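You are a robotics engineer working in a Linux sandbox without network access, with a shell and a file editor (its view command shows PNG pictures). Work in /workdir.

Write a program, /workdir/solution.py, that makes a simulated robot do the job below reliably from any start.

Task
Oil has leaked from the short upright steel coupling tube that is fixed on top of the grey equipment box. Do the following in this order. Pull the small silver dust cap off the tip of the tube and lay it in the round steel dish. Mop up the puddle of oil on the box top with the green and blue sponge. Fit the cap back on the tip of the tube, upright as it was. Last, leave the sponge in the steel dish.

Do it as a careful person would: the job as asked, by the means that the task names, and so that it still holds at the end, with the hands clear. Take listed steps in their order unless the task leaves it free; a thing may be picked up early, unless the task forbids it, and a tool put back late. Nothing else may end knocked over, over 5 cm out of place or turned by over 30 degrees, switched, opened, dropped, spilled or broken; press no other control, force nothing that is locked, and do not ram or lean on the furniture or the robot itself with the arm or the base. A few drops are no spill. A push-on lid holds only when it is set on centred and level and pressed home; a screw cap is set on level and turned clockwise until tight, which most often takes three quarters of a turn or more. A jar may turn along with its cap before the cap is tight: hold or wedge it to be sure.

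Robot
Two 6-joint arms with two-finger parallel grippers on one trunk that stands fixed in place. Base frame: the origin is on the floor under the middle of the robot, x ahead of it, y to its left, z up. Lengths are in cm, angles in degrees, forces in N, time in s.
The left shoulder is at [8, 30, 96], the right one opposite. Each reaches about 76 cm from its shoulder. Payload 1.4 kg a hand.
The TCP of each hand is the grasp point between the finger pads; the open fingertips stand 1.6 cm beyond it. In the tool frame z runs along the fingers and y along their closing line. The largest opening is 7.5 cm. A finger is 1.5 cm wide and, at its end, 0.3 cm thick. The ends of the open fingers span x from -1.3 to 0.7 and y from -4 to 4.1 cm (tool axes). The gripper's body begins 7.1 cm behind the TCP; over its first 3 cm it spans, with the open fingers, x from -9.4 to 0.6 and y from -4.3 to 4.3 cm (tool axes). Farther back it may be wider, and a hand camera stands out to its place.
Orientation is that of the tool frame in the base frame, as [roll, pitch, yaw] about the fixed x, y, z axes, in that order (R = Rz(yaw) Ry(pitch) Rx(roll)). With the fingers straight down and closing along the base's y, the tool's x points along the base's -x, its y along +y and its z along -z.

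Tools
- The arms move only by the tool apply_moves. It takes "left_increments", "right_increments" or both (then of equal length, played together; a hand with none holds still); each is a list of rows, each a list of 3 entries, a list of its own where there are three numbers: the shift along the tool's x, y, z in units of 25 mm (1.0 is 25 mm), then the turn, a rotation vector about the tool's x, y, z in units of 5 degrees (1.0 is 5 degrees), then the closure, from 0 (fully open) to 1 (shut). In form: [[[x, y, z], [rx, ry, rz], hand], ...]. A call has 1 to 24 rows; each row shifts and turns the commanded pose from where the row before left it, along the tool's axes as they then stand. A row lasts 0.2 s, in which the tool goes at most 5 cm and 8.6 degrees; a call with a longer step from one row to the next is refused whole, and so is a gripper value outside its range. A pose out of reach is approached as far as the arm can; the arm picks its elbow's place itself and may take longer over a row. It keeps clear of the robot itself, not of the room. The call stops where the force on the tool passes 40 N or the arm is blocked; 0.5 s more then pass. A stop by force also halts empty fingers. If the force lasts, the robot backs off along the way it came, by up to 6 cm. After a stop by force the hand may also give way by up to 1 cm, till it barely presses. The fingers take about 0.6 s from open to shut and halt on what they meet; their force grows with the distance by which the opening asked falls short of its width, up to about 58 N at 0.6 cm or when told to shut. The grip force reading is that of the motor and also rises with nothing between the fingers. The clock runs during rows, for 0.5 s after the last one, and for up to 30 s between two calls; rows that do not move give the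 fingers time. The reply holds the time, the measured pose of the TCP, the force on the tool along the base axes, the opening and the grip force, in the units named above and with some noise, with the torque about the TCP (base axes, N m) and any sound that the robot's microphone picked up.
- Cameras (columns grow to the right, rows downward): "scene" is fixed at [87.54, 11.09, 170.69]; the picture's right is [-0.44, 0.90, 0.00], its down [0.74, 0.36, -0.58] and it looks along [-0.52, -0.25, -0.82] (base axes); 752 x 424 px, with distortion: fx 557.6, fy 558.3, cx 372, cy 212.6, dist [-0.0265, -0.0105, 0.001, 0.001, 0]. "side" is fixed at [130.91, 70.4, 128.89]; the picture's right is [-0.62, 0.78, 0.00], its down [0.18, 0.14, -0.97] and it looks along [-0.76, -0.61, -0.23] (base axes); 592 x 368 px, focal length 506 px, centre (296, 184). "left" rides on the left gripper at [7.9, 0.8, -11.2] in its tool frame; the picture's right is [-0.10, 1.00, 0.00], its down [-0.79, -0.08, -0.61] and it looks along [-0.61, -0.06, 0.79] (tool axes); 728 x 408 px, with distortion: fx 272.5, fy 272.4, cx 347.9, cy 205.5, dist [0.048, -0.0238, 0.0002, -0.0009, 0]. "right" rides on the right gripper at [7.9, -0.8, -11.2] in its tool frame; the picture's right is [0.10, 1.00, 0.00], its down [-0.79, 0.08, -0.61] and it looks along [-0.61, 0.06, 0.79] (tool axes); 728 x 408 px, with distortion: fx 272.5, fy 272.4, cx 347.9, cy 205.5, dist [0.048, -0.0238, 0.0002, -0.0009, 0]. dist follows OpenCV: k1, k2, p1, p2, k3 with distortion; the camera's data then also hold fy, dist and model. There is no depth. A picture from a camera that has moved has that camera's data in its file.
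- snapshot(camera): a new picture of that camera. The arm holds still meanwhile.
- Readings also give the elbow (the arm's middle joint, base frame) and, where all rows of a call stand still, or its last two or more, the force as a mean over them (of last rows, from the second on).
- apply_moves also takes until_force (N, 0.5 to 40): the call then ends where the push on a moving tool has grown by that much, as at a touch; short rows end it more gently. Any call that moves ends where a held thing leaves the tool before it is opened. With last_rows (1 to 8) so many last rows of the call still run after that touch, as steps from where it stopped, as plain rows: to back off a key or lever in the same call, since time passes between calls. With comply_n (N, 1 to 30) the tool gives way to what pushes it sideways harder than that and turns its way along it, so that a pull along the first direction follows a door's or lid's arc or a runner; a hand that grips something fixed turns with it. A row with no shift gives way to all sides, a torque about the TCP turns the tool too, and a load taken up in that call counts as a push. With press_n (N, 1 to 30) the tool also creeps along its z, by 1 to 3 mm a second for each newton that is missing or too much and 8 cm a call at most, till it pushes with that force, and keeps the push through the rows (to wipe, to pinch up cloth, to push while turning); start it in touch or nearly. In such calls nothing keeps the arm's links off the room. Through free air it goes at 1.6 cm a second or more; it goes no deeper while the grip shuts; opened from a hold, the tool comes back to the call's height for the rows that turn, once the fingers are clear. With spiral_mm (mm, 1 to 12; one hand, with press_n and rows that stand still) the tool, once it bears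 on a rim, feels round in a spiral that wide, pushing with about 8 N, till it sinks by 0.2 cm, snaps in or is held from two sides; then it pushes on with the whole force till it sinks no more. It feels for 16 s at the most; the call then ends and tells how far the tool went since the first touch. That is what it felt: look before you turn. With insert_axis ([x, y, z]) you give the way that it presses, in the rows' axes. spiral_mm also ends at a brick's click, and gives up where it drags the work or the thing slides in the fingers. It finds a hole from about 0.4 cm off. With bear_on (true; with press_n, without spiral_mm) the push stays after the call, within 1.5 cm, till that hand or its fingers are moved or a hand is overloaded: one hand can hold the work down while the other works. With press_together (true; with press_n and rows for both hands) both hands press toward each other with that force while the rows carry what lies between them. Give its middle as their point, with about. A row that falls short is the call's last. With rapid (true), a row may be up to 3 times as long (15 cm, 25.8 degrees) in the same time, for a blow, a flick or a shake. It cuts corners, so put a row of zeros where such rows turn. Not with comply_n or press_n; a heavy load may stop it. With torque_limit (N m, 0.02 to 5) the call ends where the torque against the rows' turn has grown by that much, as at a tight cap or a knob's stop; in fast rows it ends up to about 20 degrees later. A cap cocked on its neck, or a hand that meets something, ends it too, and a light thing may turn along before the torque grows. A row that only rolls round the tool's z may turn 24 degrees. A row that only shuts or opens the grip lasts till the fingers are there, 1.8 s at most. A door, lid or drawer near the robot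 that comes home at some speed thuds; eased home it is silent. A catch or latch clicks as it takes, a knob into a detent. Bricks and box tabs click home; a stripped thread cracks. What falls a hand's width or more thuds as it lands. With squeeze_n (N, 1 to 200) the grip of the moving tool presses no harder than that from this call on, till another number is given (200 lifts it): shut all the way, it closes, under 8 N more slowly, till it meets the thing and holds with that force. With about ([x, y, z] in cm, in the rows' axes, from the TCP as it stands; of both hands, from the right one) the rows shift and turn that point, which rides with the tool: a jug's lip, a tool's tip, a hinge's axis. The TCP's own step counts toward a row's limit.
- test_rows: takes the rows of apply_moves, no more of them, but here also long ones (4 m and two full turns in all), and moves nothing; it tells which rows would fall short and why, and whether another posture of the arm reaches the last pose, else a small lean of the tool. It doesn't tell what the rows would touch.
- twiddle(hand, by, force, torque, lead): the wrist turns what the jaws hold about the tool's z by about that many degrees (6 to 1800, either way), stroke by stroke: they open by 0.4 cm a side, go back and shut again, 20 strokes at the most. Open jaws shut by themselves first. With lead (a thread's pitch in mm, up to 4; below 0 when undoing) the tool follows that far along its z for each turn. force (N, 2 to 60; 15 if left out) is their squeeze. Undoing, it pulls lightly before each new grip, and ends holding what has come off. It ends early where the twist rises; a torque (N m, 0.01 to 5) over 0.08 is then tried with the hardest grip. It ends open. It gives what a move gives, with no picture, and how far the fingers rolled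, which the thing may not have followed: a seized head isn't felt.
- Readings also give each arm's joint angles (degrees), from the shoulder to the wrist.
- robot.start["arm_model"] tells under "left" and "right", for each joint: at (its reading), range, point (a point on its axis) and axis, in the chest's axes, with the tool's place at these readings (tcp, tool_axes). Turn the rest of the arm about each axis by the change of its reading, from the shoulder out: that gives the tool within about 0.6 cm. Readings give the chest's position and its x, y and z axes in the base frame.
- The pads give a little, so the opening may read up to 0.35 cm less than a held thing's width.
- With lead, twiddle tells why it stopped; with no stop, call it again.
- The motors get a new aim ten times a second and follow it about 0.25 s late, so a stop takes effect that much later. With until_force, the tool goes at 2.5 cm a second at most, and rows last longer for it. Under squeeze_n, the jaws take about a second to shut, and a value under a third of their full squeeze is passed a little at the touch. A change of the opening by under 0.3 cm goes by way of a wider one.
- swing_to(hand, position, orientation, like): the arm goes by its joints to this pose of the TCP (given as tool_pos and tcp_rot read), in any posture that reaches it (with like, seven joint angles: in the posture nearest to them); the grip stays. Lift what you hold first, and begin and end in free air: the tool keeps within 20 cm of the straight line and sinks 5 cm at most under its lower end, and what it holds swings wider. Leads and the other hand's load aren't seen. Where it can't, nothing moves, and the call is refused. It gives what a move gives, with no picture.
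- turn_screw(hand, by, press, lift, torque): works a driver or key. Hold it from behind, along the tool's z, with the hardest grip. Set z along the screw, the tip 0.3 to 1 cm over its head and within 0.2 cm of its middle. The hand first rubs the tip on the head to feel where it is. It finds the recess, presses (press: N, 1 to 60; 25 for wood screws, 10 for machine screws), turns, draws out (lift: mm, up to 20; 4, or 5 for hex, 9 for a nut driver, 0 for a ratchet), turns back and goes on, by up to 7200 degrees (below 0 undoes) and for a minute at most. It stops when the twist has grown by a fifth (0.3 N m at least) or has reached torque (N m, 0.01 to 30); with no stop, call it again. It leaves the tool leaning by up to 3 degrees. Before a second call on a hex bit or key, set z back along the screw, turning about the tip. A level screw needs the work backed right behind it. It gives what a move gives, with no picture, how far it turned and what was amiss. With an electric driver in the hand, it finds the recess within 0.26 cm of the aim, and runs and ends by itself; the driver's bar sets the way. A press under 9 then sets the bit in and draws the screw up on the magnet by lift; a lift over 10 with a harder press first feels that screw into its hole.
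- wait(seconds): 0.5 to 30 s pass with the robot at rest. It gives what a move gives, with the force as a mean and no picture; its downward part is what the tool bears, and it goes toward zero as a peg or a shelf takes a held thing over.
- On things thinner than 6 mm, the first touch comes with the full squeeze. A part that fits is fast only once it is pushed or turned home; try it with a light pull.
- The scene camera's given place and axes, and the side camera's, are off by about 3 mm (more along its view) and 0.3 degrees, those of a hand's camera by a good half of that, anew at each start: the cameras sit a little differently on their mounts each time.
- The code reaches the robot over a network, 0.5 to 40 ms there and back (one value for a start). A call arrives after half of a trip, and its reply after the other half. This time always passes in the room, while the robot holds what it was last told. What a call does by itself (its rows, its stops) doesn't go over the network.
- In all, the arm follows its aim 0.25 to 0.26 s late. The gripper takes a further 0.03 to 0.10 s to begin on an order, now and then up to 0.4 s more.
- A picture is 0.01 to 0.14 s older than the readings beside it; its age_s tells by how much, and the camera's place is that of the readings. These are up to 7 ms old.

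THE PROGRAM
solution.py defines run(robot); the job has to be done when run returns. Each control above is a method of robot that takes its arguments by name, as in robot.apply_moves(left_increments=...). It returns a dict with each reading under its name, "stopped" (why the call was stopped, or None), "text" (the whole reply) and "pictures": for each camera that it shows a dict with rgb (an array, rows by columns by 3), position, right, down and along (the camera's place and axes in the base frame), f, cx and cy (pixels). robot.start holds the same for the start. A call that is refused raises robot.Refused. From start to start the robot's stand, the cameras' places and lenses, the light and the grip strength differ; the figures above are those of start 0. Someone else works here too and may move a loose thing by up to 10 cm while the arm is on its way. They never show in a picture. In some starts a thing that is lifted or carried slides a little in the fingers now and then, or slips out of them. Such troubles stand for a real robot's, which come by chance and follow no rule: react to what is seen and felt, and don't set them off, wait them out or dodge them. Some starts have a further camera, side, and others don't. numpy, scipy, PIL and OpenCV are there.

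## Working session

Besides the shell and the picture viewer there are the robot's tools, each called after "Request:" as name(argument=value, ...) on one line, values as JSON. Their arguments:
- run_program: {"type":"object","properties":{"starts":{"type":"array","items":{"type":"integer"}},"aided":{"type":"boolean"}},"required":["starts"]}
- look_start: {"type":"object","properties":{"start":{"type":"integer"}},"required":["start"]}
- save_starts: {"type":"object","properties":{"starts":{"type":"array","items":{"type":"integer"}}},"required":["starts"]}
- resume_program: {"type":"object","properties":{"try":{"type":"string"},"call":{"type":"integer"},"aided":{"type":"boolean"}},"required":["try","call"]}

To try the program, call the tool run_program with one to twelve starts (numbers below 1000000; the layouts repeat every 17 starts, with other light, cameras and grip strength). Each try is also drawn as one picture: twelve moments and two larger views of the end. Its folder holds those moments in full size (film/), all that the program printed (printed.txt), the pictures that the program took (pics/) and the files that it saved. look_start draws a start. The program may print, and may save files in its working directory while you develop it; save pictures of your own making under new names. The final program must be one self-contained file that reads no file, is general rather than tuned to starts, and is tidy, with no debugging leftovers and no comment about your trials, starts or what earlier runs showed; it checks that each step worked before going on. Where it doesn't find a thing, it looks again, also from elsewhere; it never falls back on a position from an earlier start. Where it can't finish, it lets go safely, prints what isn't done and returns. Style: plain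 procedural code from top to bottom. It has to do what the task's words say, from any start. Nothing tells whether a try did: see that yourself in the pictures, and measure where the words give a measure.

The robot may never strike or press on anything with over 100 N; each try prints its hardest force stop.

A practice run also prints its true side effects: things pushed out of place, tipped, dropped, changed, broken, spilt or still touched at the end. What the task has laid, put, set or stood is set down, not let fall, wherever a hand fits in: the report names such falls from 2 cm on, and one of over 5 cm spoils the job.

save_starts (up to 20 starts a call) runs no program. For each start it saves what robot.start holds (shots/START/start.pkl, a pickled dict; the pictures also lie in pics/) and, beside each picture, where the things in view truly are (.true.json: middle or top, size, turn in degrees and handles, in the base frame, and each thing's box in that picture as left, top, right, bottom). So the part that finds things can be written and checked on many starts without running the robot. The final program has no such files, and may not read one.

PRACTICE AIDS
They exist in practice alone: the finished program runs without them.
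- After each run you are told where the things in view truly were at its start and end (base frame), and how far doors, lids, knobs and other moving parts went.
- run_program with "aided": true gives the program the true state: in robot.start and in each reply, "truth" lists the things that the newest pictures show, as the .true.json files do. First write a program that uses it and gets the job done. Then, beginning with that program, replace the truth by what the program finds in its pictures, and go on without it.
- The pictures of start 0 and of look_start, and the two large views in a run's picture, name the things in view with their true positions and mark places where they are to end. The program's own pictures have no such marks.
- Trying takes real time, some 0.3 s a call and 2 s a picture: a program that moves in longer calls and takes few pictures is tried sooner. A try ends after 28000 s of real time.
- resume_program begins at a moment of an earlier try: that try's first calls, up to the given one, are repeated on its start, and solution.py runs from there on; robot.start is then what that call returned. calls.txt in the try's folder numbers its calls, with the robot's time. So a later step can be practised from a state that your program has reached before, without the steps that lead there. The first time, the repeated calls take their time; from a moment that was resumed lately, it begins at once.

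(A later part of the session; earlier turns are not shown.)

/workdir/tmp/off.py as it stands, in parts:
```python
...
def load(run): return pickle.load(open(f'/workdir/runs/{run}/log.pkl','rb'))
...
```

Request:
run_program(starts=[66,67,68,69,70,71,72,73,74,75,76,77])

```text
start 66: the program ran to its end; ended at 262 s after 154 calls; force stops 0; side effects: none; picture: runs/029_start66/film.png
truly, at the start (base frame, cm): coupling dust cap middle [55.0, -21.5, 90.9], turned 0.0 degrees; parts dish top [43.4, 10.0, 88.0], turned 0.0 degrees; sponge middle [42.4, -5.0, 88.2]; pendant power switch middle [31.1, 15.0, 79.5], turned to 90.0 degrees (shut 0.0, open 90.0); round locating nest middle [38.0, 36.0, 90.7], turned 0.0 degrees; steel parts dish middle [43.4, 10.0, 88.7], turned 0.0 degrees; antenna middle [55.3, -26.7, 70.0], turned to 0.0 degrees (shut 0.0, open 180.0); sealed kit pack middle [54.3, 35.5, 87.9], turned 0.0 degrees; sealed kit pack middle [54.5, 35.5, 90.6], turned 1.0 degrees; cordless control pendant middle [30.8, 6.0, 67.5], turned -90.0 degrees; pendant stop button middle [31.1, -3.0, 80.3], slid to 0.0 (shut 0.0, open 0.5); emergency stop button middle [68.7, -27.7, 74.9], slid to 0.0 (shut 0.0, open 0.6); blue reset button middle [68.8, -25.6, 68.7], slid to -0.0 (shut 0.0, open 0.3); oblong locating nest middle [71.9, 36.5, 90.7], turned 1.0 degrees
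truly, at the end (base frame, cm): coupling dust cap middle [55.0, -21.5, 90.9], turned 1.0 degrees; parts dish top [43.4, 10.0, 88.0], turned 0.0 degrees; sponge middle [43.9, 10.3, 89.6]; steel parts dish middle [43.4, 10.0, 88.7], turned 0.0 degrees; round locating nest middle [38.0, 36.0, 90.7], turned 0.0 degrees; pendant stop button middle [31.1, -3.0, 80.3], slid to 0.0 (shut 0.0, open 0.5); pendant power switch middle [31.1, 15.0, 79.5], turned to 90.0 degrees (shut 0.0, open 90.0); sealed kit pack middle [54.5, 35.5, 90.6], turned 1.0 degrees; sealed kit pack middle [54.3, 35.5, 87.9], turned 0.0 degrees; cordless control pendant middle [30.8, 6.0, 67.5], turned -90.0 degrees; oblong locating nest middle [71.9, 36.5, 90.7], turned 1.0 degrees
truly, parts that move: pendant power switch turns from 0 (shut) to 90 (open) degrees: 90 at the start, 90 to 90 on the way, 90 at the end; antenna turns from 0 (shut) to 180 (open) degrees: 0 at the start, 0 to 0 on the way, 0 at the end; pendant stop button slides from 0 (shut) to 5 (open) mm: 0 at the start, 0 to 0 on the way, 0 at the end; emergency stop button slides from 0 (shut) to 6 (open) mm: 0 at the start, 0 to 0 on the way, 0 at the end; blue reset button slides from 0 (shut) to 3 (open) mm: -0 at the start, -0 to -0 on the way, -0 at the end

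start 67: the program ran to its end; ended at 240 s after 136 calls; force stops 0; side effects: none; picture: runs/029_start67/film.png
truly, at the start (base frame, cm): coupling dust cap middle [55.0, -21.5, 90.9], turned 0.0 degrees; parts dish top [43.4, 10.0, 88.0], turned 0.0 degrees; sponge middle [42.4, -5.0, 88.2]; pendant power switch middle [31.1, 15.0, 79.5], turned to 90.0 degrees (shut 0.0, open 90.0); round locating nest middle [38.0, 36.0, 90.7], turned 0.0 degrees; steel parts dish middle [43.4, 10.0, 88.7], turned 0.0 degrees; antenna middle [55.3, -26.7, 70.0], turned to 0.0 degrees (shut 0.0, open 180.0); sealed kit pack middle [54.3, 35.5, 87.9], turned 0.0 degrees; sealed kit pack middle [54.5, 35.5, 90.6], turned 1.0 degrees; cordless control pendant middle [30.8, 6.0, 67.5], turned -90.0 degrees; pendant stop button middle [31.1, -3.0, 80.3], slid to 0.0 (shut 0.0, open 0.5); emergency stop button middle [68.7, -27.7, 74.9], slid to 0.0 (shut 0.0, open 0.6); blue reset button middle [68.8, -25.6, 68.7], slid to -0.0 (shut 0.0, open 0.3); oblong locating nest middle [71.9, 36.5, 90.7], turned 1.0 degrees
truly, at the end (base frame, cm): coupling dust cap middle [55.0, -21.5, 90.9], turned 0.0 degrees; parts dish top [43.4, 10.0, 88.0], turned 0.0 degrees; sponge middle [43.9, 10.5, 89.6]; steel parts dish middle [43.4, 10.0, 88.7], turned 0.0 degrees; round locating nest middle [38.0, 36.0, 90.7], turned 0.0 degrees; pendant stop button middle [31.1, -3.0, 80.3], slid to 0.0 (shut 0.0, open 0.5); pendant power switch middle [31.1, 15.0, 79.5], turned to 90.0 degrees (shut 0.0, open 90.0); sealed kit pack middle [54.5, 35.5, 90.6], turned 1.0 degrees; sealed kit pack middle [54.3, 35.5, 87.9], turned 0.0 degrees; cordless control pendant middle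 [30.8, 6.0, 67.5], turned -90.0 degrees; oblong locating nest middle [71.9, 36.5, 90.7], turned 1.0 degrees
truly, parts that move: pendant power switch turns from 0 (shut) to 90 (open) degrees: 90 at the start, 90 to 90 on the way, 90 at the end; antenna turns from 0 (shut) to 180 (open) degrees: 0 at the start, 0 to 0 on the way, 0 at the end; pendant stop button slides from 0 (shut) to 5 (open) mm: 0 at the start, 0 to 0 on the way, 0 at the end; emergency stop button slides from 0 (shut) to 6 (open) mm: 0 at the start, 0 to 0 on the way, 0 at the end; blue reset button slides from 0 (shut) to 3 (open) mm: -0 at the start, -0 to -0 on the way, -0 at the end

start 68: the program ran to its end; ended at 251 s after 153 calls; force stops 0; side effects: none; picture: runs/029_start68/film.png
truly, at the start (base frame, cm): coupling dust cap middle [60.0, -26.5, 90.9], turned 0.0 degrees; parts dish top [48.4, 5.0, 88.0], turned 0.0 degrees; sponge middle [47.4, -10.0, 88.2]; round locating nest middle [43.0, 31.0, 90.7], turned 0.0 degrees; pendant power switch middle [36.1, 10.0, 79.5], turned to 90.0 degrees (shut 0.0, open 90.0); pendant stop button middle [36.1, -8.0, 80.3], slid to 0.0 (shut 0.0, open 0.5); antenna middle [60.3, -31.7, 70.0], turned to 0.0 degrees (shut 0.0, open 180.0); sealed kit pack middle [59.3, 30.5, 87.9], turned 0.0 degrees; sealed kit pack middle [59.5, 30.5, 90.6], turned 1.0 degrees; steel parts dish middle [48.4, 5.0, 88.7], turned 0.0 degrees; cordless control pendant middle [35.8, 1.0, 67.5], turned -90.0 degrees; blue reset button middle [73.8, -30.6, 68.7], slid to -0.0 (shut 0.0, open 0.3)
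truly, at the end (base frame, cm): coupling dust cap middle [60.0, -26.5, 90.9], turned 1.0 degrees; parts dish top [48.4, 5.0, 88.0], turned 0.0 degrees; sponge middle [48.8, 5.4, 89.6]; steel parts dish middle [48.4, 5.0, 88.7], turned 0.0 degrees; round locating nest middle [43.0, 31.0, 90.7], turned 0.0 degrees; pendant stop button middle [36.1, -8.0, 80.3], slid to 0.0 (shut 0.0, open 0.5); pendant power switch middle [36.1, 10.0, 79.5], turned to 90.0 degrees (shut 0.0, open 90.0); cordless control pendant middle [35.8, 1.0, 67.5], turned -90.0 degrees; sealed kit pack middle [59.5, 30.5, 90.6], turned 1.0 degrees; sealed kit pack middle [59.3, 30.5, 87.9], turned 0.0 degrees
truly, parts that move: pendant power switch turns from 0 (shut) to 90 (open) degrees: 90 at the start, 90 to 90 on the way, 90 at the end; pendant stop button slides from 0 (shut) to 5 (open) mm: 0 at the start, 0 to 0 on the way, 0 at the end; antenna turns from 0 (shut) to 180 (open) degrees: 0 at the start, 0 to 0 on the way, 0 at the end; blue reset button slides from 0 (shut) to 3 (open) mm: -0 at the start, -0 to -0 on the way, -0 at the end; emergency stop button slides from 0 (shut) to 6 (open) mm: 0 at the start, 0 to 0 on the way, 0 at the end; equipment box isolator turns from 0 (shut) to 90 (open) degrees: 90 at the start, 90 to 90 on the way, 90 at the end

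start 69: the program ran to its end; ended at 233 s after 138 calls; force stops 0; side effects: none; picture: runs/029_start69/film.png
truly, at the start (base frame, cm): coupling dust cap middle [55.0, -26.5, 90.9], turned 0.0 degrees; parts dish top [43.4, 5.0, 88.0], turned 0.0 degrees; sponge middle [42.4, -10.0, 88.2]; antenna middle [55.3, -31.7, 70.0], turned to 0.0 degrees (shut 0.0, open 180.0); round locating nest middle [38.0, 31.0, 90.7], turned 0.0 degrees; pendant stop button middle [31.1, -8.0, 80.3], slid to 0.0 (shut 0.0, open 0.5); emergency stop button middle [68.7, -32.7, 74.9], slid to 0.0 (shut 0.0, open 0.6); blue reset button middle [68.8, -30.6, 68.7], slid to -0.0 (shut 0.0, open 0.3); steel parts dish middle [43.4, 5.0, 88.7], turned 0.0 degrees; sealed kit pack middle [54.5, 30.5, 90.6], turned 1.0 degrees; sealed kit pack middle [54.3, 30.5, 87.9], turned 0.0 degrees; cordless control pendant middle [30.8, 1.0, 67.5], turned -90.0 degrees; pendant power switch middle [31.1, 10.0, 79.5], turned to 90.0 degrees (shut 0.0, open 90.0)
truly, at the end (base frame, cm): coupling dust cap middle [55.0, -26.5, 90.9], turned 3.0 degrees; parts dish top [43.4, 5.0, 88.0], turned 0.0 degrees; sponge middle [43.7, 5.4, 89.6]; steel parts dish middle [43.4, 5.0, 88.7], turned 0.0 degrees; pendant stop button middle [31.1, -8.0, 80.3], slid to 0.0 (shut 0.0, open 0.5); pendant power switch middle [31.1, 10.0, 79.5], turned to 90.0 degrees (shut 0.0, open 90.0); round locating nest middle [38.0, 31.0, 90.7], turned 0.0 degrees; cordless control pendant middle [30.8, 1.0, 67.5], turned -90.0 degrees; sealed kit pack middle [54.5, 30.5, 90.6], turned 1.0 degrees; sealed kit pack middle [54.3, 30.5, 87.9], turned 0.0 degrees
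truly, parts that move: antenna turns from 0 (shut) to 180 (open) degrees: 0 at the start, 0 to 0 on the way, 0 at the end; pendant stop button slides from 0 (shut) to 5 (open) mm: 0 at the start, 0 to 0 on the way, 0 at the end; emergency stop button slides from 0 (shut) to 6 (open) mm: 0 at the start, 0 to 0 on the way, -0 at the end; blue reset button slides from 0 (shut) to 3 (open) mm: -0 at the start, -0 to -0 on the way, -0 at the end; pendant power switch turns from 0 (shut) to 90 (open) degrees: 90 at the start, 90 to 90 on the way, 90 at the end

start 70: the program ran to its end; ended at 251 s after 144 calls; force stops 0; side effects: none; picture: runs/029_start70/film.png
truly, at the start (base frame, cm): coupling dust cap middle [55.0, -21.5, 90.9], turned 0.0 degrees; parts dish top [43.4, 10.0, 88.0], turned 0.0 degrees; sponge middle [42.4, -5.0, 88.2]; pendant power switch middle [31.1, 15.0, 79.5], turned to 90.0 degrees (shut 0.0, open 90.0); round locating nest middle [38.0, 36.0, 90.7], turned 0.0 degrees; steel parts dish middle [43.4, 10.0, 88.7], turned 0.0 degrees; antenna middle [55.3, -26.7, 70.0], turned to 0.0 degrees (shut 0.0, open 180.0); sealed kit pack middle [54.3, 35.5, 87.9], turned 0.0 degrees; sealed kit pack middle [54.5, 35.5, 90.6], turned 1.0 degrees; cordless control pendant middle [30.8, 6.0, 67.5], turned -90.0 degrees; pendant stop button middle [31.1, -3.0, 80.3], slid to 0.0 (shut 0.0, open 0.5); emergency stop button middle [68.7, -27.7, 74.9], slid to 0.0 (shut 0.0, open 0.6); blue reset button middle [68.8, -25.6, 68.7], slid to -0.0 (shut 0.0, open 0.3)
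truly, at the end (base frame, cm): coupling dust cap middle [55.0, -21.5, 90.9], turned 1.0 degrees; parts dish top [43.4, 10.0, 88.0], turned 0.0 degrees; sponge middle [43.4, 10.4, 89.6]; steel parts dish middle [43.4, 10.0, 88.7], turned 0.0 degrees; round locating nest middle [38.0, 36.0, 90.7], turned 0.0 degrees; pendant stop button middle [31.1, -3.0, 80.3], slid to 0.0 (shut 0.0, open 0.5); pendant power switch middle [31.1, 15.0, 79.5], turned to 90.0 degrees (shut 0.0, open 90.0); sealed kit pack middle [54.5, 35.5, 90.6], turned 1.0 degrees; sealed kit pack middle [54.3, 35.5, 87.9], turned 0.0 degrees; cordless control pendant middle [30.8, 6.0, 67.5], turned -90.0 degrees; oblong locating nest middle [71.9, 36.5, 90.7], turned 1.0 degrees
truly, parts that move: pendant power switch turns from 0 (shut) to 90 (open) degrees: 90 at the start, 90 to 90 on the way, 90 at the end; antenna turns from 0 (shut) to 180 (open) degrees: 0 at the start, 0 to 0 on the way, 0 at the end; pendant stop button slides from 0 (shut) to 5 (open) mm: 0 at the start, 0 to 0 on the way, 0 at the end; emergency stop button slides from 0 (shut) to 6 (open) mm: 0 at the start, 0 to 0 on the way, 0 at the end; blue reset button slides from 0 (shut) to 3 (open) mm: -0 at the start, -0 to -0 on the way, -0 at the end

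start 71: the program ran to its end; ended at 240 s after 140 calls; force stops 0; side effects: none; picture: runs/029_start71/film.png
truly, at the start (base frame, cm): coupling dust cap middle [60.0, -26.5, 90.9], turned 0.0 degrees; parts dish top [48.4, 5.0, 88.0], turned 0.0 degrees; sponge middle [47.4, -10.0, 88.2]; round locating nest middle [43.0, 31.0, 90.7], turned 0.0 degrees; pendant power switch middle [36.1, 10.0, 79.5], turned to 90.0 degrees (shut 0.0, open 90.0); pendant stop button middle [36.1, -8.0, 80.3], slid to 0.0 (shut 0.0, open 0.5); antenna middle [60.3, -31.7, 70.0], turned to 0.0 degrees (shut 0.0, open 180.0); sealed kit pack middle [59.3, 30.5, 87.9], turned 0.0 degrees; sealed kit pack middle [59.5, 30.5, 90.6], turned 1.0 degrees; steel parts dish middle [48.4, 5.0, 88.7], turned 0.0 degrees; cordless control pendant middle [35.8, 1.0, 67.5], turned -90.0 degrees; blue reset button middle [73.8, -30.6, 68.7], slid to -0.0 (shut 0.0, open 0.3)
truly, at the end (base frame, cm): coupling dust cap middle [60.0, -26.5, 90.9], turned 2.0 degrees; parts dish top [48.4, 5.0, 88.0], turned 0.0 degrees; sponge middle [48.7, 5.4, 89.6]; steel parts dish middle [48.4, 5.0, 88.7], turned 0.0 degrees; round locating nest middle [43.0, 31.0, 90.7], turned 0.0 degrees; pendant stop button middle [36.1, -8.0, 80.3], slid to 0.0 (shut 0.0, open 0.5); pendant power switch middle [36.1, 10.0, 79.5], turned to 90.0 degrees (shut 0.0, open 90.0); cordless control pendant middle [35.8, 1.0, 67.5], turned -90.0 degrees; sealed kit pack middle [59.5, 30.5, 90.6], turned 1.0 degrees; sealed kit pack middle [59.3, 30.5, 87.9], turned 0.0 degrees
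truly, parts that move: pendant power switch turns from 0 (shut) to 90 (open) degrees: 90 at the start, 90 to 90 on the way, 90 at the end; pendant stop button slides from 0 (shut) to 5 (open) mm: 0 at the start, 0 to 0 on the way, 0 at the end; antenna turns from 0 (shut) to 180 (open) degrees: 0 at the start, 0 to 0 on the way, 0 at the end; blue reset button slides from 0 (shut) to 3 (open) mm: -0 at the start, -0 to -0 on the way, -0 at the end; emergency stop button slides from 0 (shut) to 6 (open) mm: 0 at the start, 0 to 0 on the way, 0 at the end

start 72: the program ran to its end; ended at 233 s after 138 calls; force stops 0; side effects: none; picture: runs/029_start72/film.png
truly, at the start (base frame, cm): coupling dust cap middle [55.0, -26.5, 90.9], turned 0.0 degrees; parts dish top [43.4, 5.0, 88.0], turned 0.0 degrees; sponge middle [42.4, -10.0, 88.2]; antenna middle [55.3, -31.7, 70.0], turned to 0.0 degrees (shut 0.0, open 180.0); round locating nest middle [38.0, 31.0, 90.7], turned 0.0 degrees; pendant stop button middle [31.1, -8.0, 80.3], slid to 0.0 (shut 0.0, open 0.5); emergency stop button middle [68.7, -32.7, 74.9], slid to 0.0 (shut 0.0, open 0.6); steel parts dish middle [43.4, 5.0, 88.7], turned 0.0 degrees; blue reset button middle [68.8, -30.6, 68.7], slid to -0.0 (shut 0.0, open 0.3); sealed kit pack middle [54.5, 30.5, 90.6], turned 1.0 degrees; sealed kit pack middle [54.3, 30.5, 87.9], turned 0.0 degrees; cordless control pendant middle [30.8, 1.0, 67.5], turned -90.0 degrees; pendant power switch middle [31.1, 10.0, 79.5], turned to 90.0 degrees (shut 0.0, open 90.0)
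truly, at the end (base frame, cm): coupling dust cap middle [55.0, -26.5, 90.9], turned 0.0 degrees; parts dish top [43.4, 5.0, 88.0], turned 0.0 degrees; sponge middle [43.7, 5.2, 89.6]; steel parts dish middle [43.4, 5.0, 88.7], turned 0.0 degrees; pendant stop button middle [31.1, -8.0, 80.3], slid to 0.0 (shut 0.0, open 0.5); pendant power switch middle [31.1, 10.0, 79.5], turned to 90.0 degrees (shut 0.0, open 90.0); round locating nest middle [38.0, 31.0, 90.7], turned 0.0 degrees; cordless control pendant middle [30.8, 1.0, 67.5], turned -90.0 degrees; sealed kit pack middle [54.5, 30.5, 90.6], turned 1.0 degrees; sealed kit pack middle [54.3, 30.5, 87.9], turned 0.0 degrees
truly, parts that move: antenna turns from 0 (shut) to 180 (open) degrees: 0 at the start, 0 to 0 on the way, 0 at the end; pendant stop button slides from 0 (shut) to 5 (open) mm: 0 at the start, 0 to 0 on the way, 0 at the end; emergency stop button slides from 0 (shut) to 6 (open) mm: 0 at the start, 0 to 0 on the way, 0 at the end; blue reset button slides from 0 (shut) to 3 (open) mm: -0 at the start, -0 to -0 on the way, -0 at the end; pendant power switch turns from 0 (shut) to 90 (open) degrees: 90 at the start, 90 to 90 on the way, 90 at the end

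start 73: the program ran to its end; ended at 257 s after 153 calls; force stops 0; side effects: none; picture: runs/029_start73/film.png
truly, at the start (base frame, cm): coupling dust cap middle [55.0, -21.5, 90.9], turned 0.0 degrees; parts dish top [43.4, 10.0, 88.0], turned 0.0 degrees; sponge middle [42.4, -5.0, 88.2]; pendant power switch middle [31.1, 15.0, 79.5], turned to 90.0 degrees (shut 0.0, open 90.0); round locating nest middle [38.0, 36.0, 90.7], turned 0.0 degrees; steel parts dish middle [43.4, 10.0, 88.7], turned 0.0 degrees; antenna middle [55.3, -26.7, 70.0], turned to 0.0 degrees (shut 0.0, open 180.0); sealed kit pack middle [54.3, 35.5, 87.9], turned 0.0 degrees; sealed kit pack middle [54.5, 35.5, 90.6], turned 1.0 degrees; cordless control pendant middle [30.8, 6.0, 67.5], turned -90.0 degrees; pendant stop button middle [31.1, -3.0, 80.3], slid to 0.0 (shut 0.0, open 0.5); emergency stop button middle [68.7, -27.7, 74.9], slid to 0.0 (shut 0.0, open 0.6); blue reset button middle [68.8, -25.6, 68.7], slid to -0.0 (shut 0.0, open 0.3); oblong locating nest middle [71.9, 36.5, 90.7], turned 1.0 degrees
truly, at the end (base frame, cm): coupling dust cap middle [55.0, -21.5, 90.9], turned 1.0 degrees; parts dish top [43.4, 10.0, 88.0], turned 0.0 degrees; sponge middle [43.4, 10.2, 89.6]; steel parts dish middle [43.4, 10.0, 88.7], turned 0.0 degrees; round locating nest middle [38.0, 36.0, 90.7], turned 0.0 degrees; pendant stop button middle [31.1, -3.0, 80.3], slid to 0.0 (shut 0.0, open 0.5); pendant power switch middle [31.1, 15.0, 79.5], turned to 90.0 degrees (shut 0.0, open 90.0); sealed kit pack middle [54.5, 35.5, 90.6], turned 1.0 degrees; sealed kit pack middle [54.3, 35.5, 87.9], turned 0.0 degrees; cordless control pendant middle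 [30.8, 6.0, 67.5], turned -90.0 degrees; oblong locating nest middle [71.9, 36.5, 90.7], turned 1.0 degrees
truly, parts that move: pendant power switch turns from 0 (shut) to 90 (open) degrees: 90 at the start, 90 to 90 on the way, 90 at the end; antenna turns from 0 (shut) to 180 (open) degrees: 0 at the start, 0 to 0 on the way, 0 at the end; pendant stop button slides from 0 (shut) to 5 (open) mm: 0 at the start, 0 to 0 on the way, 0 at the end; emergency stop button slides from 0 (shut) to 6 (open) mm: 0 at the start, 0 to 0 on the way, 0 at the end; blue reset button slides from 0 (shut) to 3 (open) mm: -0 at the start, -0 to -0 on the way, -0 at the end

start 74: the program ran to its end; ended at 320 s after 184 calls; force stops 0; side effects: none; picture: runs/029_start74/film.png
truly, at the start (base frame, cm): coupling dust cap middle [60.0, -26.5, 90.9], turned 0.0 degrees; parts dish top [48.4, 5.0, 88.0], turned 0.0 degrees; sponge middle [47.4, -10.0, 88.2]; round locating nest middle [43.0, 31.0, 90.7], turned 0.0 degrees; pendant power switch middle [36.1, 10.0, 79.5], turned to 90.0 degrees (shut 0.0, open 90.0); pendant stop button middle [36.1, -8.0, 80.3], slid to 0.0 (shut 0.0, open 0.5); antenna middle [60.3, -31.7, 70.0], turned to 0.0 degrees (shut 0.0, open 180.0); sealed kit pack middle [59.3, 30.5, 87.9], turned 0.0 degrees; sealed kit pack middle [59.5, 30.5, 90.6], turned 1.0 degrees; steel parts dish middle [48.4, 5.0, 88.7], turned 0.0 degrees; cordless control pendant middle [35.8, 1.0, 67.5], turned -90.0 degrees; blue reset button middle [73.8, -30.6, 68.7], slid to -0.0 (shut 0.0, open 0.3)
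truly, at the end (base frame, cm): coupling dust cap middle [60.0, -26.5, 90.9], turned -44.0 degrees; parts dish top [48.4, 5.0, 88.0], turned 0.0 degrees; sponge middle [48.8, 5.3, 89.6]; steel parts dish middle [48.4, 5.0, 88.7], turned 0.0 degrees; pendant stop button middle [36.1, -8.0, 80.3], slid to 0.0 (shut 0.0, open 0.5); round locating nest middle [43.0, 31.0, 90.7], turned 0.0 degrees; pendant power switch middle [36.1, 10.0, 79.5], turned to 90.0 degrees (shut 0.0, open 90.0); cordless control pendant middle [35.8, 1.0, 67.5], turned -90.0 degrees; sealed kit pack middle [59.5, 30.5, 90.6], turned 1.0 degrees; sealed kit pack middle [59.3, 30.5, 87.9], turned 0.0 degrees
truly, parts that move: pendant power switch turns from 0 (shut) to 90 (open) degrees: 90 at the start, 90 to 90 on the way, 90 at the end; pendant stop button slides from 0 (shut) to 5 (open) mm: 0 at the start, 0 to 0 on the way, 0 at the end; antenna turns from 0 (shut) to 180 (open) degrees: 0 at the start, 0 to 0 on the way, 0 at the end; blue reset button slides from 0 (shut) to 3 (open) mm: -0 at the start, -0 to -0 on the way, -0 at the end; emergency stop button slides from 0 (shut) to 6 (open) mm: 0 at the start, 0 to 0 on the way, -0 at the end

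start 75: the program ran to its end; ended at 249 s after 157 calls; force stops 0; side effects: none; picture: runs/029_start75/film.png
truly, at the start (base frame, cm): coupling dust cap middle [55.0, -26.5, 90.9], turned 0.0 degrees; parts dish top [43.4, 5.0, 88.0], turned 0.0 degrees; sponge middle [42.4, -10.0, 88.2]; round locating nest middle [38.0, 31.0, 90.7], turned 0.0 degrees; sealed kit pack middle [54.3, 30.5, 87.9], turned 0.0 degrees; sealed kit pack middle [54.5, 30.5, 90.6], turned 1.0 degrees; antenna middle [55.3, -31.7, 70.0], turned to 0.0 degrees (shut 0.0, open 180.0); pendant stop button middle [31.1, -8.0, 80.3], slid to 0.0 (shut 0.0, open 0.5); emergency stop button middle [68.7, -32.7, 74.9], slid to 0.0 (shut 0.0, open 0.6); steel parts dish middle [43.4, 5.0, 88.7], turned 0.0 degrees; blue reset button middle [68.8, -30.6, 68.7], slid to -0.0 (shut 0.0, open 0.3); oblong locating nest middle [71.9, 31.5, 90.7], turned 1.0 degrees; cordless control pendant middle [30.8, 1.0, 67.5], turned -90.0 degrees
truly, at the end (base frame, cm): coupling dust cap middle [55.0, -26.5, 90.9], turned 2.0 degrees; parts dish top [43.4, 5.0, 88.0], turned 0.0 degrees; sponge middle [43.7, 5.2, 89.6]; steel parts dish middle [43.4, 5.0, 88.7], turned 0.0 degrees; round locating nest middle [38.0, 31.0, 90.7], turned 0.0 degrees; pendant power switch middle [31.1, 10.0, 79.5], turned to 90.0 degrees (shut 0.0, open 90.0); sealed kit pack middle [54.5, 30.5, 90.6], turned 1.0 degrees; sealed kit pack middle [54.3, 30.5, 87.9], turned 0.0 degrees; cordless control pendant middle [30.8, 1.0, 67.5], turned -90.0 degrees; oblong locating nest middle [71.9, 31.5, 90.7], turned 1.0 degrees
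truly, parts that move: antenna turns from 0 (shut) to 180 (open) degrees: 0 at the start, 0 to 0 on the way, 0 at the end; pendant stop button slides from 0 (shut) to 5 (open) mm: 0 at the start, 0 to 0 on the way, 0 at the end; emergency stop button slides from 0 (shut) to 6 (open) mm: 0 at the start, 0 to 0 on the way, 0 at the end; blue reset button slides from 0 (shut) to 3 (open) mm: -0 at the start, -0 to -0 on the way, -0 at the end; pendant power switch turns from 0 (shut) to 90 (open) degrees: 90 at the start, 90 to 90 on the way, 90 at the end

start 76: the program ran to its end; ended at 252 s after 143 calls; force stops 0; side effects: none; picture: runs/029_start76/film.png
truly, at the start (base frame, cm): coupling dust cap middle [55.0, -21.5, 90.9], turned 0.0 degrees; parts dish top [43.4, 10.0, 88.0], turned 0.0 degrees; sponge middle [42.4, -5.0, 88.2]; pendant power switch middle [31.1, 15.0, 79.5], turned to 90.0 degrees (shut 0.0, open 90.0); round locating nest middle [38.0, 36.0, 90.7], turned 0.0 degrees; steel parts dish middle [43.4, 10.0, 88.7], turned 0.0 degrees; antenna middle [55.3, -26.7, 70.0], turned to 0.0 degrees (shut 0.0, open 180.0); sealed kit pack middle [54.3, 35.5, 87.9], turned 0.0 degrees; sealed kit pack middle [54.5, 35.5, 90.6], turned 1.0 degrees; cordless control pendant middle [30.8, 6.0, 67.5], turned -90.0 degrees; pendant stop button middle [31.1, -3.0, 80.3], slid to 0.0 (shut 0.0, open 0.5); emergency stop button middle [68.7, -27.7, 74.9], slid to 0.0 (shut 0.0, open 0.6); blue reset button middle [68.8, -25.6, 68.7], slid to -0.0 (shut 0.0, open 0.3); oblong locating nest middle [71.9, 36.5, 90.7], turned 1.0 degrees
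truly, at the end (base frame, cm): coupling dust cap middle [55.0, -21.5, 90.9], turned 2.0 degrees; parts dish top [43.4, 10.0, 88.0], turned 0.0 degrees; sponge middle [43.5, 10.5, 89.6]; steel parts dish middle [43.4, 10.0, 88.7], turned 0.0 degrees; round locating nest middle [38.0, 36.0, 90.7], turned 0.0 degrees; pendant stop button middle [31.1, -3.0, 80.3], slid to 0.0 (shut 0.0, open 0.5); pendant power switch middle [31.1, 15.0, 79.5], turned to 90.0 degrees (shut 0.0, open 90.0); sealed kit pack middle [54.5, 35.5, 90.6], turned 1.0 degrees; sealed kit pack middle [54.3, 35.5, 87.9], turned 0.0 degrees; cordless control pendant middle [30.8, 6.0, 67.5], turned -90.0 degrees; oblong locating nest middle [71.9, 36.5, 90.7], turned 1.0 degrees
truly, parts that move: pendant power switch turns from 0 (shut) to 90 (open) degrees: 90 at the start, 90 to 90 on the way, 90 at the end; antenna turns from 0 (shut) to 180 (open) degrees: 0 at the start, 0 to 0 on the way, 0 at the end; pendant stop button slides from 0 (shut) to 5 (open) mm: 0 at the start, 0 to 0 on the way, 0 at the end; emergency stop button slides from 0 (shut) to 6 (open) mm: 0 at the start, 0 to 0 on the way, 0 at the end; blue reset button slides from 0 (shut) to 3 (open) mm: -0 at the start, -0 to -0 on the way, -0 at the end

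start 77: the program ran to its end; ended at 64 s after 41 calls; force stops 0; side effects: none; picture: runs/029_start77/film.png
truly, at the start (base frame, cm): coupling dust cap middle [60.0, -26.5, 90.9], turned 0.0 degrees; parts dish top [48.4, 5.0, 88.0], turned 0.0 degrees; sponge middle [47.4, -10.0, 88.2]; round locating nest middle [43.0, 31.0, 90.7], turned 0.0 degrees; pendant power switch middle [36.1, 10.0, 79.5], turned to 90.0 degrees (shut 0.0, open 90.0); pendant stop button middle [36.1, -8.0, 80.3], slid to 0.0 (shut 0.0, open 0.5); antenna middle [60.3, -31.7, 70.0], turned to 0.0 degrees (shut 0.0, open 180.0); sealed kit pack middle [59.3, 30.5, 87.9], turned 0.0 degrees; sealed kit pack middle [59.5, 30.5, 90.6], turned 1.0 degrees; steel parts dish middle [48.4, 5.0, 88.7], turned 0.0 degrees; cordless control pendant middle [35.8, 1.0, 67.5], turned -90.0 degrees; emergency stop button middle [73.7, -32.7, 74.9], slid to 0.0 (shut 0.0, open 0.6); blue reset button middle [73.8, -30.6, 68.7], slid to -0.0 (shut 0.0, open 0.3)
truly, at the end (base frame, cm): coupling dust cap middle [60.0, -26.5, 90.9], turned 0.0 degrees; parts dish top [48.4, 5.0, 88.0], turned 0.0 degrees; sponge middle [47.4, -10.0, 88.2]; round locating nest middle [43.0, 31.0, 90.7], turned 0.0 degrees; antenna middle [60.3, -31.7, 70.0], turned to 0.0 degrees (shut 0.0, open 180.0); emergency stop button middle [73.7, -32.7, 74.9], slid to 0.0 (shut 0.0, open 0.6); pendant stop button middle [36.1, -8.0, 80.3], slid to 0.0 (shut 0.0, open 0.5); sealed kit pack middle [59.5, 30.5, 90.6], turned 1.0 degrees; steel parts dish middle [48.4, 5.0, 88.7], turned 0.0 degrees; sealed kit pack middle [59.3, 30.5, 87.9], turned 0.0 degrees; pendant power switch middle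 [36.1, 10.0, 79.5], turned to 90.0 degrees (shut 0.0, open 90.0)
truly, parts that move: pendant power switch turns from 0 (shut) to 90 (open) degrees: 90 at the start, 90 to 90 on the way, 90 at the end; pendant stop button slides from 0 (shut) to 5 (open) mm: 0 at the start, 0 to 0 on the way, 0 at the end; antenna turns from 0 (shut) to 180 (open) degrees: 0 at the start, 0 to 0 on the way, 0 at the end; emergency stop button slides from 0 (shut) to 6 (open) mm: 0 at the start, 0 to 0 on the way, 0 at the end; blue reset button slides from 0 (shut) to 3 (open) mm: -0 at the start, -0 to -0 on the way, -0 at the end
Stopped, as the cap was not gripped on the tube. Not done: lay the cap in the dish, mop up the oil, fit the cap back on, leave the sponge in the dish.
```

```bash
cd /workdir/runs/029_start77/pics; cat ../../029_start74/printed.txt; python - <<'E'
import cv2,numpy as np,json,glob
f=sorted(glob.glob('*_right.png'))[1:]
ims=[]
for k in f:
    i=cv2.imread(k); cv2.putText(i,k[:3],(5,20),0,.7,(255,0,255),2); print(k,json.load(open(k[:-3]+'json'))['position']); ims.append(cv2.resize(i,None,fx=.66,fy=.66,interpolation=cv2.INTER_AREA))
while len(ims)%3: ims.append(ims[0]*0)
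cv2.imwrite('/workdir/tmp/m.png',np.vstack([np.hstack(ims[i:i+3]) for i in range(0,len(ims),3)]))
E
cd /workdir; cat tmp/main.py tmp/dev.py > solution.py
```

```text
009_right.png [27.82, -20.7, 111.63]
012_right.png [31.19, -26.17, 109.61]
015_right.png [34.73, -6.22, 103.79]
019_right.png [44.94, -27.49, 104.55]
023_right.png [46.61, -27.8, 99.95]
026_right.png [43.91, -27.97, 103.3]
029_right.png [46.58, -27.64, 99.5]
032_right.png [47.28, -27.55, 96.98]
036_right.png [43.69, -27.86, 102.87]
041_right.png [46.63, -27.54, 99.45]
043_right.png [47.3, -27.56, 96.79]
047_right.png [43.83, -27.93, 102.78]
```

View /workdir/tmp/m.png

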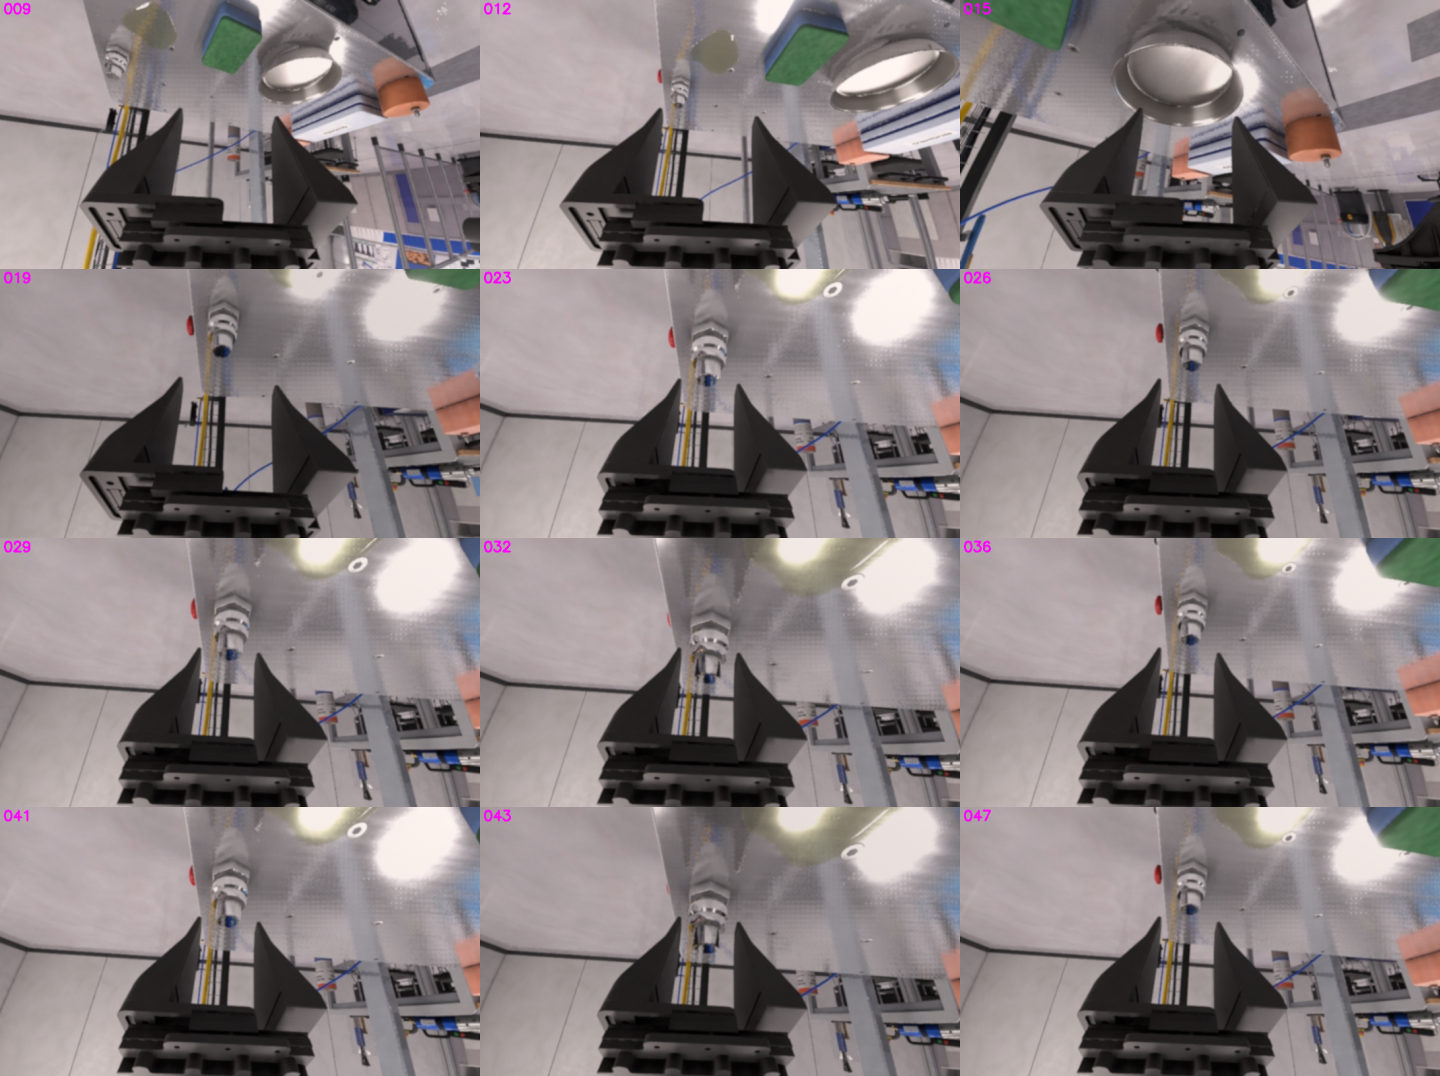

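Request:
run_program(starts=[77,74], aided=true)

```text
start 77: the program ran to its end; ended at 337 s after 208 calls; force stops 0; side effects: none; picture: runs/030_start77/film.png
truly, at the start (base frame, cm): coupling dust cap middle [60.0, -26.5, 90.9], turned 0.0 degrees; parts dish top [48.4, 5.0, 88.0], turned 0.0 degrees; sponge middle [47.4, -10.0, 88.2]; round locating nest middle [43.0, 31.0, 90.7], turned 0.0 degrees; pendant power switch middle [36.1, 10.0, 79.5], turned to 90.0 degrees (shut 0.0, open 90.0); pendant stop button middle [36.1, -8.0, 80.3], slid to 0.0 (shut 0.0, open 0.5); antenna middle [60.3, -31.7, 70.0], turned to 0.0 degrees (shut 0.0, open 180.0); sealed kit pack middle [59.3, 30.5, 87.9], turned 0.0 degrees; sealed kit pack middle [59.5, 30.5, 90.6], turned 1.0 degrees; steel parts dish middle [48.4, 5.0, 88.7], turned 0.0 degrees; cordless control pendant middle [35.8, 1.0, 67.5], turned -90.0 degrees; emergency stop button middle [73.7, -32.7, 74.9], slid to 0.0 (shut 0.0, open 0.6); blue reset button middle [73.8, -30.6, 68.7], slid to -0.0 (shut 0.0, open 0.3)
truly, at the end (base frame, cm): coupling dust cap middle [60.0, -26.5, 90.9], turned 7.0 degrees; parts dish top [48.4, 5.0, 88.0], turned 0.0 degrees; sponge middle [48.7, 5.7, 89.6]; steel parts dish middle [48.4, 5.0, 88.7], turned 0.0 degrees; round locating nest middle [43.0, 31.0, 90.7], turned 0.0 degrees; pendant power switch middle [36.1, 10.0, 79.5], turned to 90.0 degrees (shut 0.0, open 90.0); pendant stop button middle [36.1, -8.0, 80.3], slid to 0.0 (shut 0.0, open 0.5); cordless control pendant middle [35.8, 1.0, 67.5], turned -90.0 degrees; sealed kit pack middle [59.5, 30.5, 90.6], turned 1.0 degrees; sealed kit pack middle [59.3,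 30.5, 87.9], turned 0.0 degrees
truly, parts that move: pendant power switch turns from 0 (shut) to 90 (open) degrees: 90 at the start, 90 to 90 on the way, 90 at the end; pendant stop button slides from 0 (shut) to 5 (open) mm: 0 at the start, 0 to 0 on the way, 0 at the end; antenna turns from 0 (shut) to 180 (open) degrees: 0 at the start, 0 to 0 on the way, 0 at the end; emergency stop button slides from 0 (shut) to 6 (open) mm: 0 at the start, 0 to 0 on the way, 0 at the end; blue reset button slides from 0 (shut) to 3 (open) mm: -0 at the start, -0 to -0 on the way, -0 at the end; equipment box door turns from 0 (shut) to 110 (open) degrees: 0 at the start, 0 to 0 on the way, 0 at the end
calls 208 t 336.9 cpu 13 sounds [(30, 'pop'), (177, 'snap')] stops []

start 74: the program ran to its end; ended at 247 s after 147 calls; force stops 0; side effects: none; picture: runs/030_start74/film.png
truly, at the start (base frame, cm): coupling dust cap middle [60.0, -26.5, 90.9], turned 0.0 degrees; parts dish top [48.4, 5.0, 88.0], turned 0.0 degrees; sponge middle [47.4, -10.0, 88.2]; round locating nest middle [43.0, 31.0, 90.7], turned 0.0 degrees; pendant power switch middle [36.1, 10.0, 79.5], turned to 90.0 degrees (shut 0.0, open 90.0); pendant stop button middle [36.1, -8.0, 80.3], slid to 0.0 (shut 0.0, open 0.5); antenna middle [60.3, -31.7, 70.0], turned to 0.0 degrees (shut 0.0, open 180.0); sealed kit pack middle [59.3, 30.5, 87.9], turned 0.0 degrees; sealed kit pack middle [59.5, 30.5, 90.6], turned 1.0 degrees; steel parts dish middle [48.4, 5.0, 88.7], turned 0.0 degrees; cordless control pendant middle [35.8, 1.0, 67.5], turned -90.0 degrees; blue reset button middle [73.8, -30.6, 68.7], slid to -0.0 (shut 0.0, open 0.3)
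truly, at the end (base frame, cm): coupling dust cap middle [60.0, -26.5, 90.9], turned 1.0 degrees; parts dish top [48.4, 5.0, 88.0], turned 0.0 degrees; sponge middle [48.8, 5.2, 89.6]; steel parts dish middle [48.4, 5.0, 88.7], turned 0.0 degrees; pendant stop button middle [36.1, -8.0, 80.3], slid to 0.0 (shut 0.0, open 0.5); round locating nest middle [43.0, 31.0, 90.7], turned 0.0 degrees; pendant power switch middle [36.1, 10.0, 79.5], turned to 90.0 degrees (shut 0.0, open 90.0); cordless control pendant middle [35.8, 1.0, 67.5], turned -90.0 degrees; sealed kit pack middle [59.5, 30.5, 90.6], turned 1.0 degrees; sealed kit pack middle [59.3, 30.5, 87.9], turned 0.0 degrees
truly, parts that move: pendant power switch turns from 0 (shut) to 90 (open) degrees: 90 at the start, 90 to 90 on the way, 90 at the end; pendant stop button slides from 0 (shut) to 5 (open) mm: 0 at the start, 0 to 0 on the way, 0 at the end; antenna turns from 0 (shut) to 180 (open) degrees: 0 at the start, 0 to 0 on the way, 0 at the end; blue reset button slides from 0 (shut) to 3 (open) mm: -0 at the start, -0 to -0 on the way, -0 at the end; emergency stop button slides from 0 (shut) to 6 (open) mm: 0 at the start, 0 to 0 on the way, 0 at the end
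calls 147 t 247.3 cpu 6 sounds [(29, 'pop'), (119, 'snap')] stops []
```

```bash
cd /workdir; grep -E '^==|->' runs/030_start77/trace.txt | grep -v 'see_oil\|see_sponge' | cut -c1-110 | sed 's/  */ /g' | head -130
```

```text
== survey
 search ['CAPPED_TUBE'] -> ([ 61.1 -25.73 86.06], 0.41)
 search ['DISH'] -> ([48.99 4.07 88.09], 0.45)
 search ['DISH'] -> ([47.13 4.13 86.49], 0.50)
 search ['CAPPED_TUBE'] -> ([ 59.83 -25.98 86.44], 0.42)
 search ['DISH'] -> ([46.69 4.42 86.12], 0.58)
== find_dish
 search ['DISH'] -> ([48.67 4.58 86.52], 0.45)
== lay_cap_in_dish
== find_tube
 search ['COLLAR'] -> ([ 59.92 -26.48 86.31], 0.47)
 refine ['CAPPED_TUBE'] -> ([ 59.92 -26.48 86.31], 0.48)
 refine ['BARE_TUBE'] -> ([ 59.92 -26.48 86.31], 0.43)
== pull_cap_off
== grip_cap_on_tube
 refine ['CAPPED_TUBE'] -> ([ 60.42 -26.6 85.87], 0.48)
 refine ['CAPPED_TUBE'] -> ([ 60.31 -26.66 85.93], 0.38)
 grasp [] -> True
 refine ['COLLAR'] -> ([ 60.27 -26.63 85.88], 0.50)
 track ['HELD_CAP'] -> ([ 60.17 -26.68 92.24], 0.41)
== set_down_in_dish
 search ['DISH'] -> ([48.93 4.47 86.48], 0.42)
 search ['CAP'] -> ([48.12 3.97 87.88], 0.35)
== mop_oil_up
== find_oil
== pick_sponge_up
 grasp [] -> True
== wipe
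== rest_sponge
== find_oil
== fit_cap_back
== pick_cap_from_dish
== find_cap_in_dish
== find_dish
 search ['DISH'] -> ([48.78 4.52 86.44], 0.48)
 search ['CAP'] -> ([48.47 4.66 87.84], 0.37)
 search ['CAP'] -> ([48.82 4.69 87.84], 0.43)
== grip_loose_cap
 search ['CAP'] -> ([48.45 4.89 87.84], 0.15)
== find_cap_in_dish
== find_dish
 search ['DISH'] -> ([48.92 4.35 86.49], 0.53)
 search ['CAP'] -> ([51.85 5.08 87.89], 0.37)
 search ['CAP'] -> ([51.85 4.61 87.89], 0.36)
== find_dish
 search ['DISH'] -> ([48.82 4.42 86.5 ], 0.47)
 search ['CAP'] -> ([51.77 5.23 87.9 ], 0.35)
 search ['CAP'] -> ([51.87 4.68 87.9 ], 0.36)
== fetch_cap
== find_loose_cap
 see_new_caps [] -> ([51.04 6.39 87.28], [ 44.29 -12.11 89.08], [ 38.29 -14.36 85.88])
 see_loose_cap [] -> ([52.54 5.33 87.28], None, 0.36)
 refine ['CAP'] -> ([52.65 4.9 87.28], 0.38)
 refine ['CAP'] -> ([52.81 5.25 87.28], 0.39)
 refine ['CAP'] -> ([52.5 5.83 87.28], 0.46)
 shows_mouth [] -> False
 best_approach [] -> 0.65
== grip_loose_cap
 search ['CAP'] -> ([52.63 5.46 87.28], 0.39)
 search ['CAP'] -> ([53.05 5.74 87.28], 0.50)
 grasp [] -> True
== set_down_in_dish
 search ['DISH'] -> ([48.92 4.43 86.39], 0.41)
== find_cap_in_dish
== find_dish
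 search ['DISH'] -> ([48.83 4.47 86.45], 0.49)
 search ['CAP'] -> ([48. 4. 87.85], 0.48)
 search ['CAP'] -> ([48.36 4.12 87.85], 0.50)
== grip_loose_cap
 search ['CAP'] -> ([48.1 3.82 87.85], 0.44)
 search ['CAP'] -> ([48.35 4.03 87.85], 0.51)
 grasp [] -> True
== set_cap_on_tube
 track ['HELD_CAP'] -> ([ 59.85 -26.5 92.15], 0.41)
 track ['BARE_TUBE'] -> ([ 60.36 -26.58 85.96], 0.58)
 track ['BARE_TUBE'] -> ([ 60.22 -26.55 85.93], 0.58)
 track ['BARE_TUBE'] -> ([ 60.26 -26.6 85.93], 0.59)
 refine ['COLLAR'] -> ([ 60.21 -26.52 85.88], 0.53)
 refine ['COLLAR'] -> ([ 60.23 -26.51 85.9 ], 0.52)
== press_cap_home
== find_tube
 search ['COLLAR'] -> ([ 59.85 -26.28 86.27], 0.48)
 refine ['CAPPED_TUBE'] -> ([ 59.87 -26.28 86.29], 0.46)
 refine ['BARE_TUBE'] -> ([ 59.84 -26.28 86.26], 0.44)
== leave_sponge_in_dish
== pick_sponge_up
 grasp [] -> True
== set_down_in_dish
 search ['DISH'] -> ([48.99 4.52 86.51], 0.28)
```

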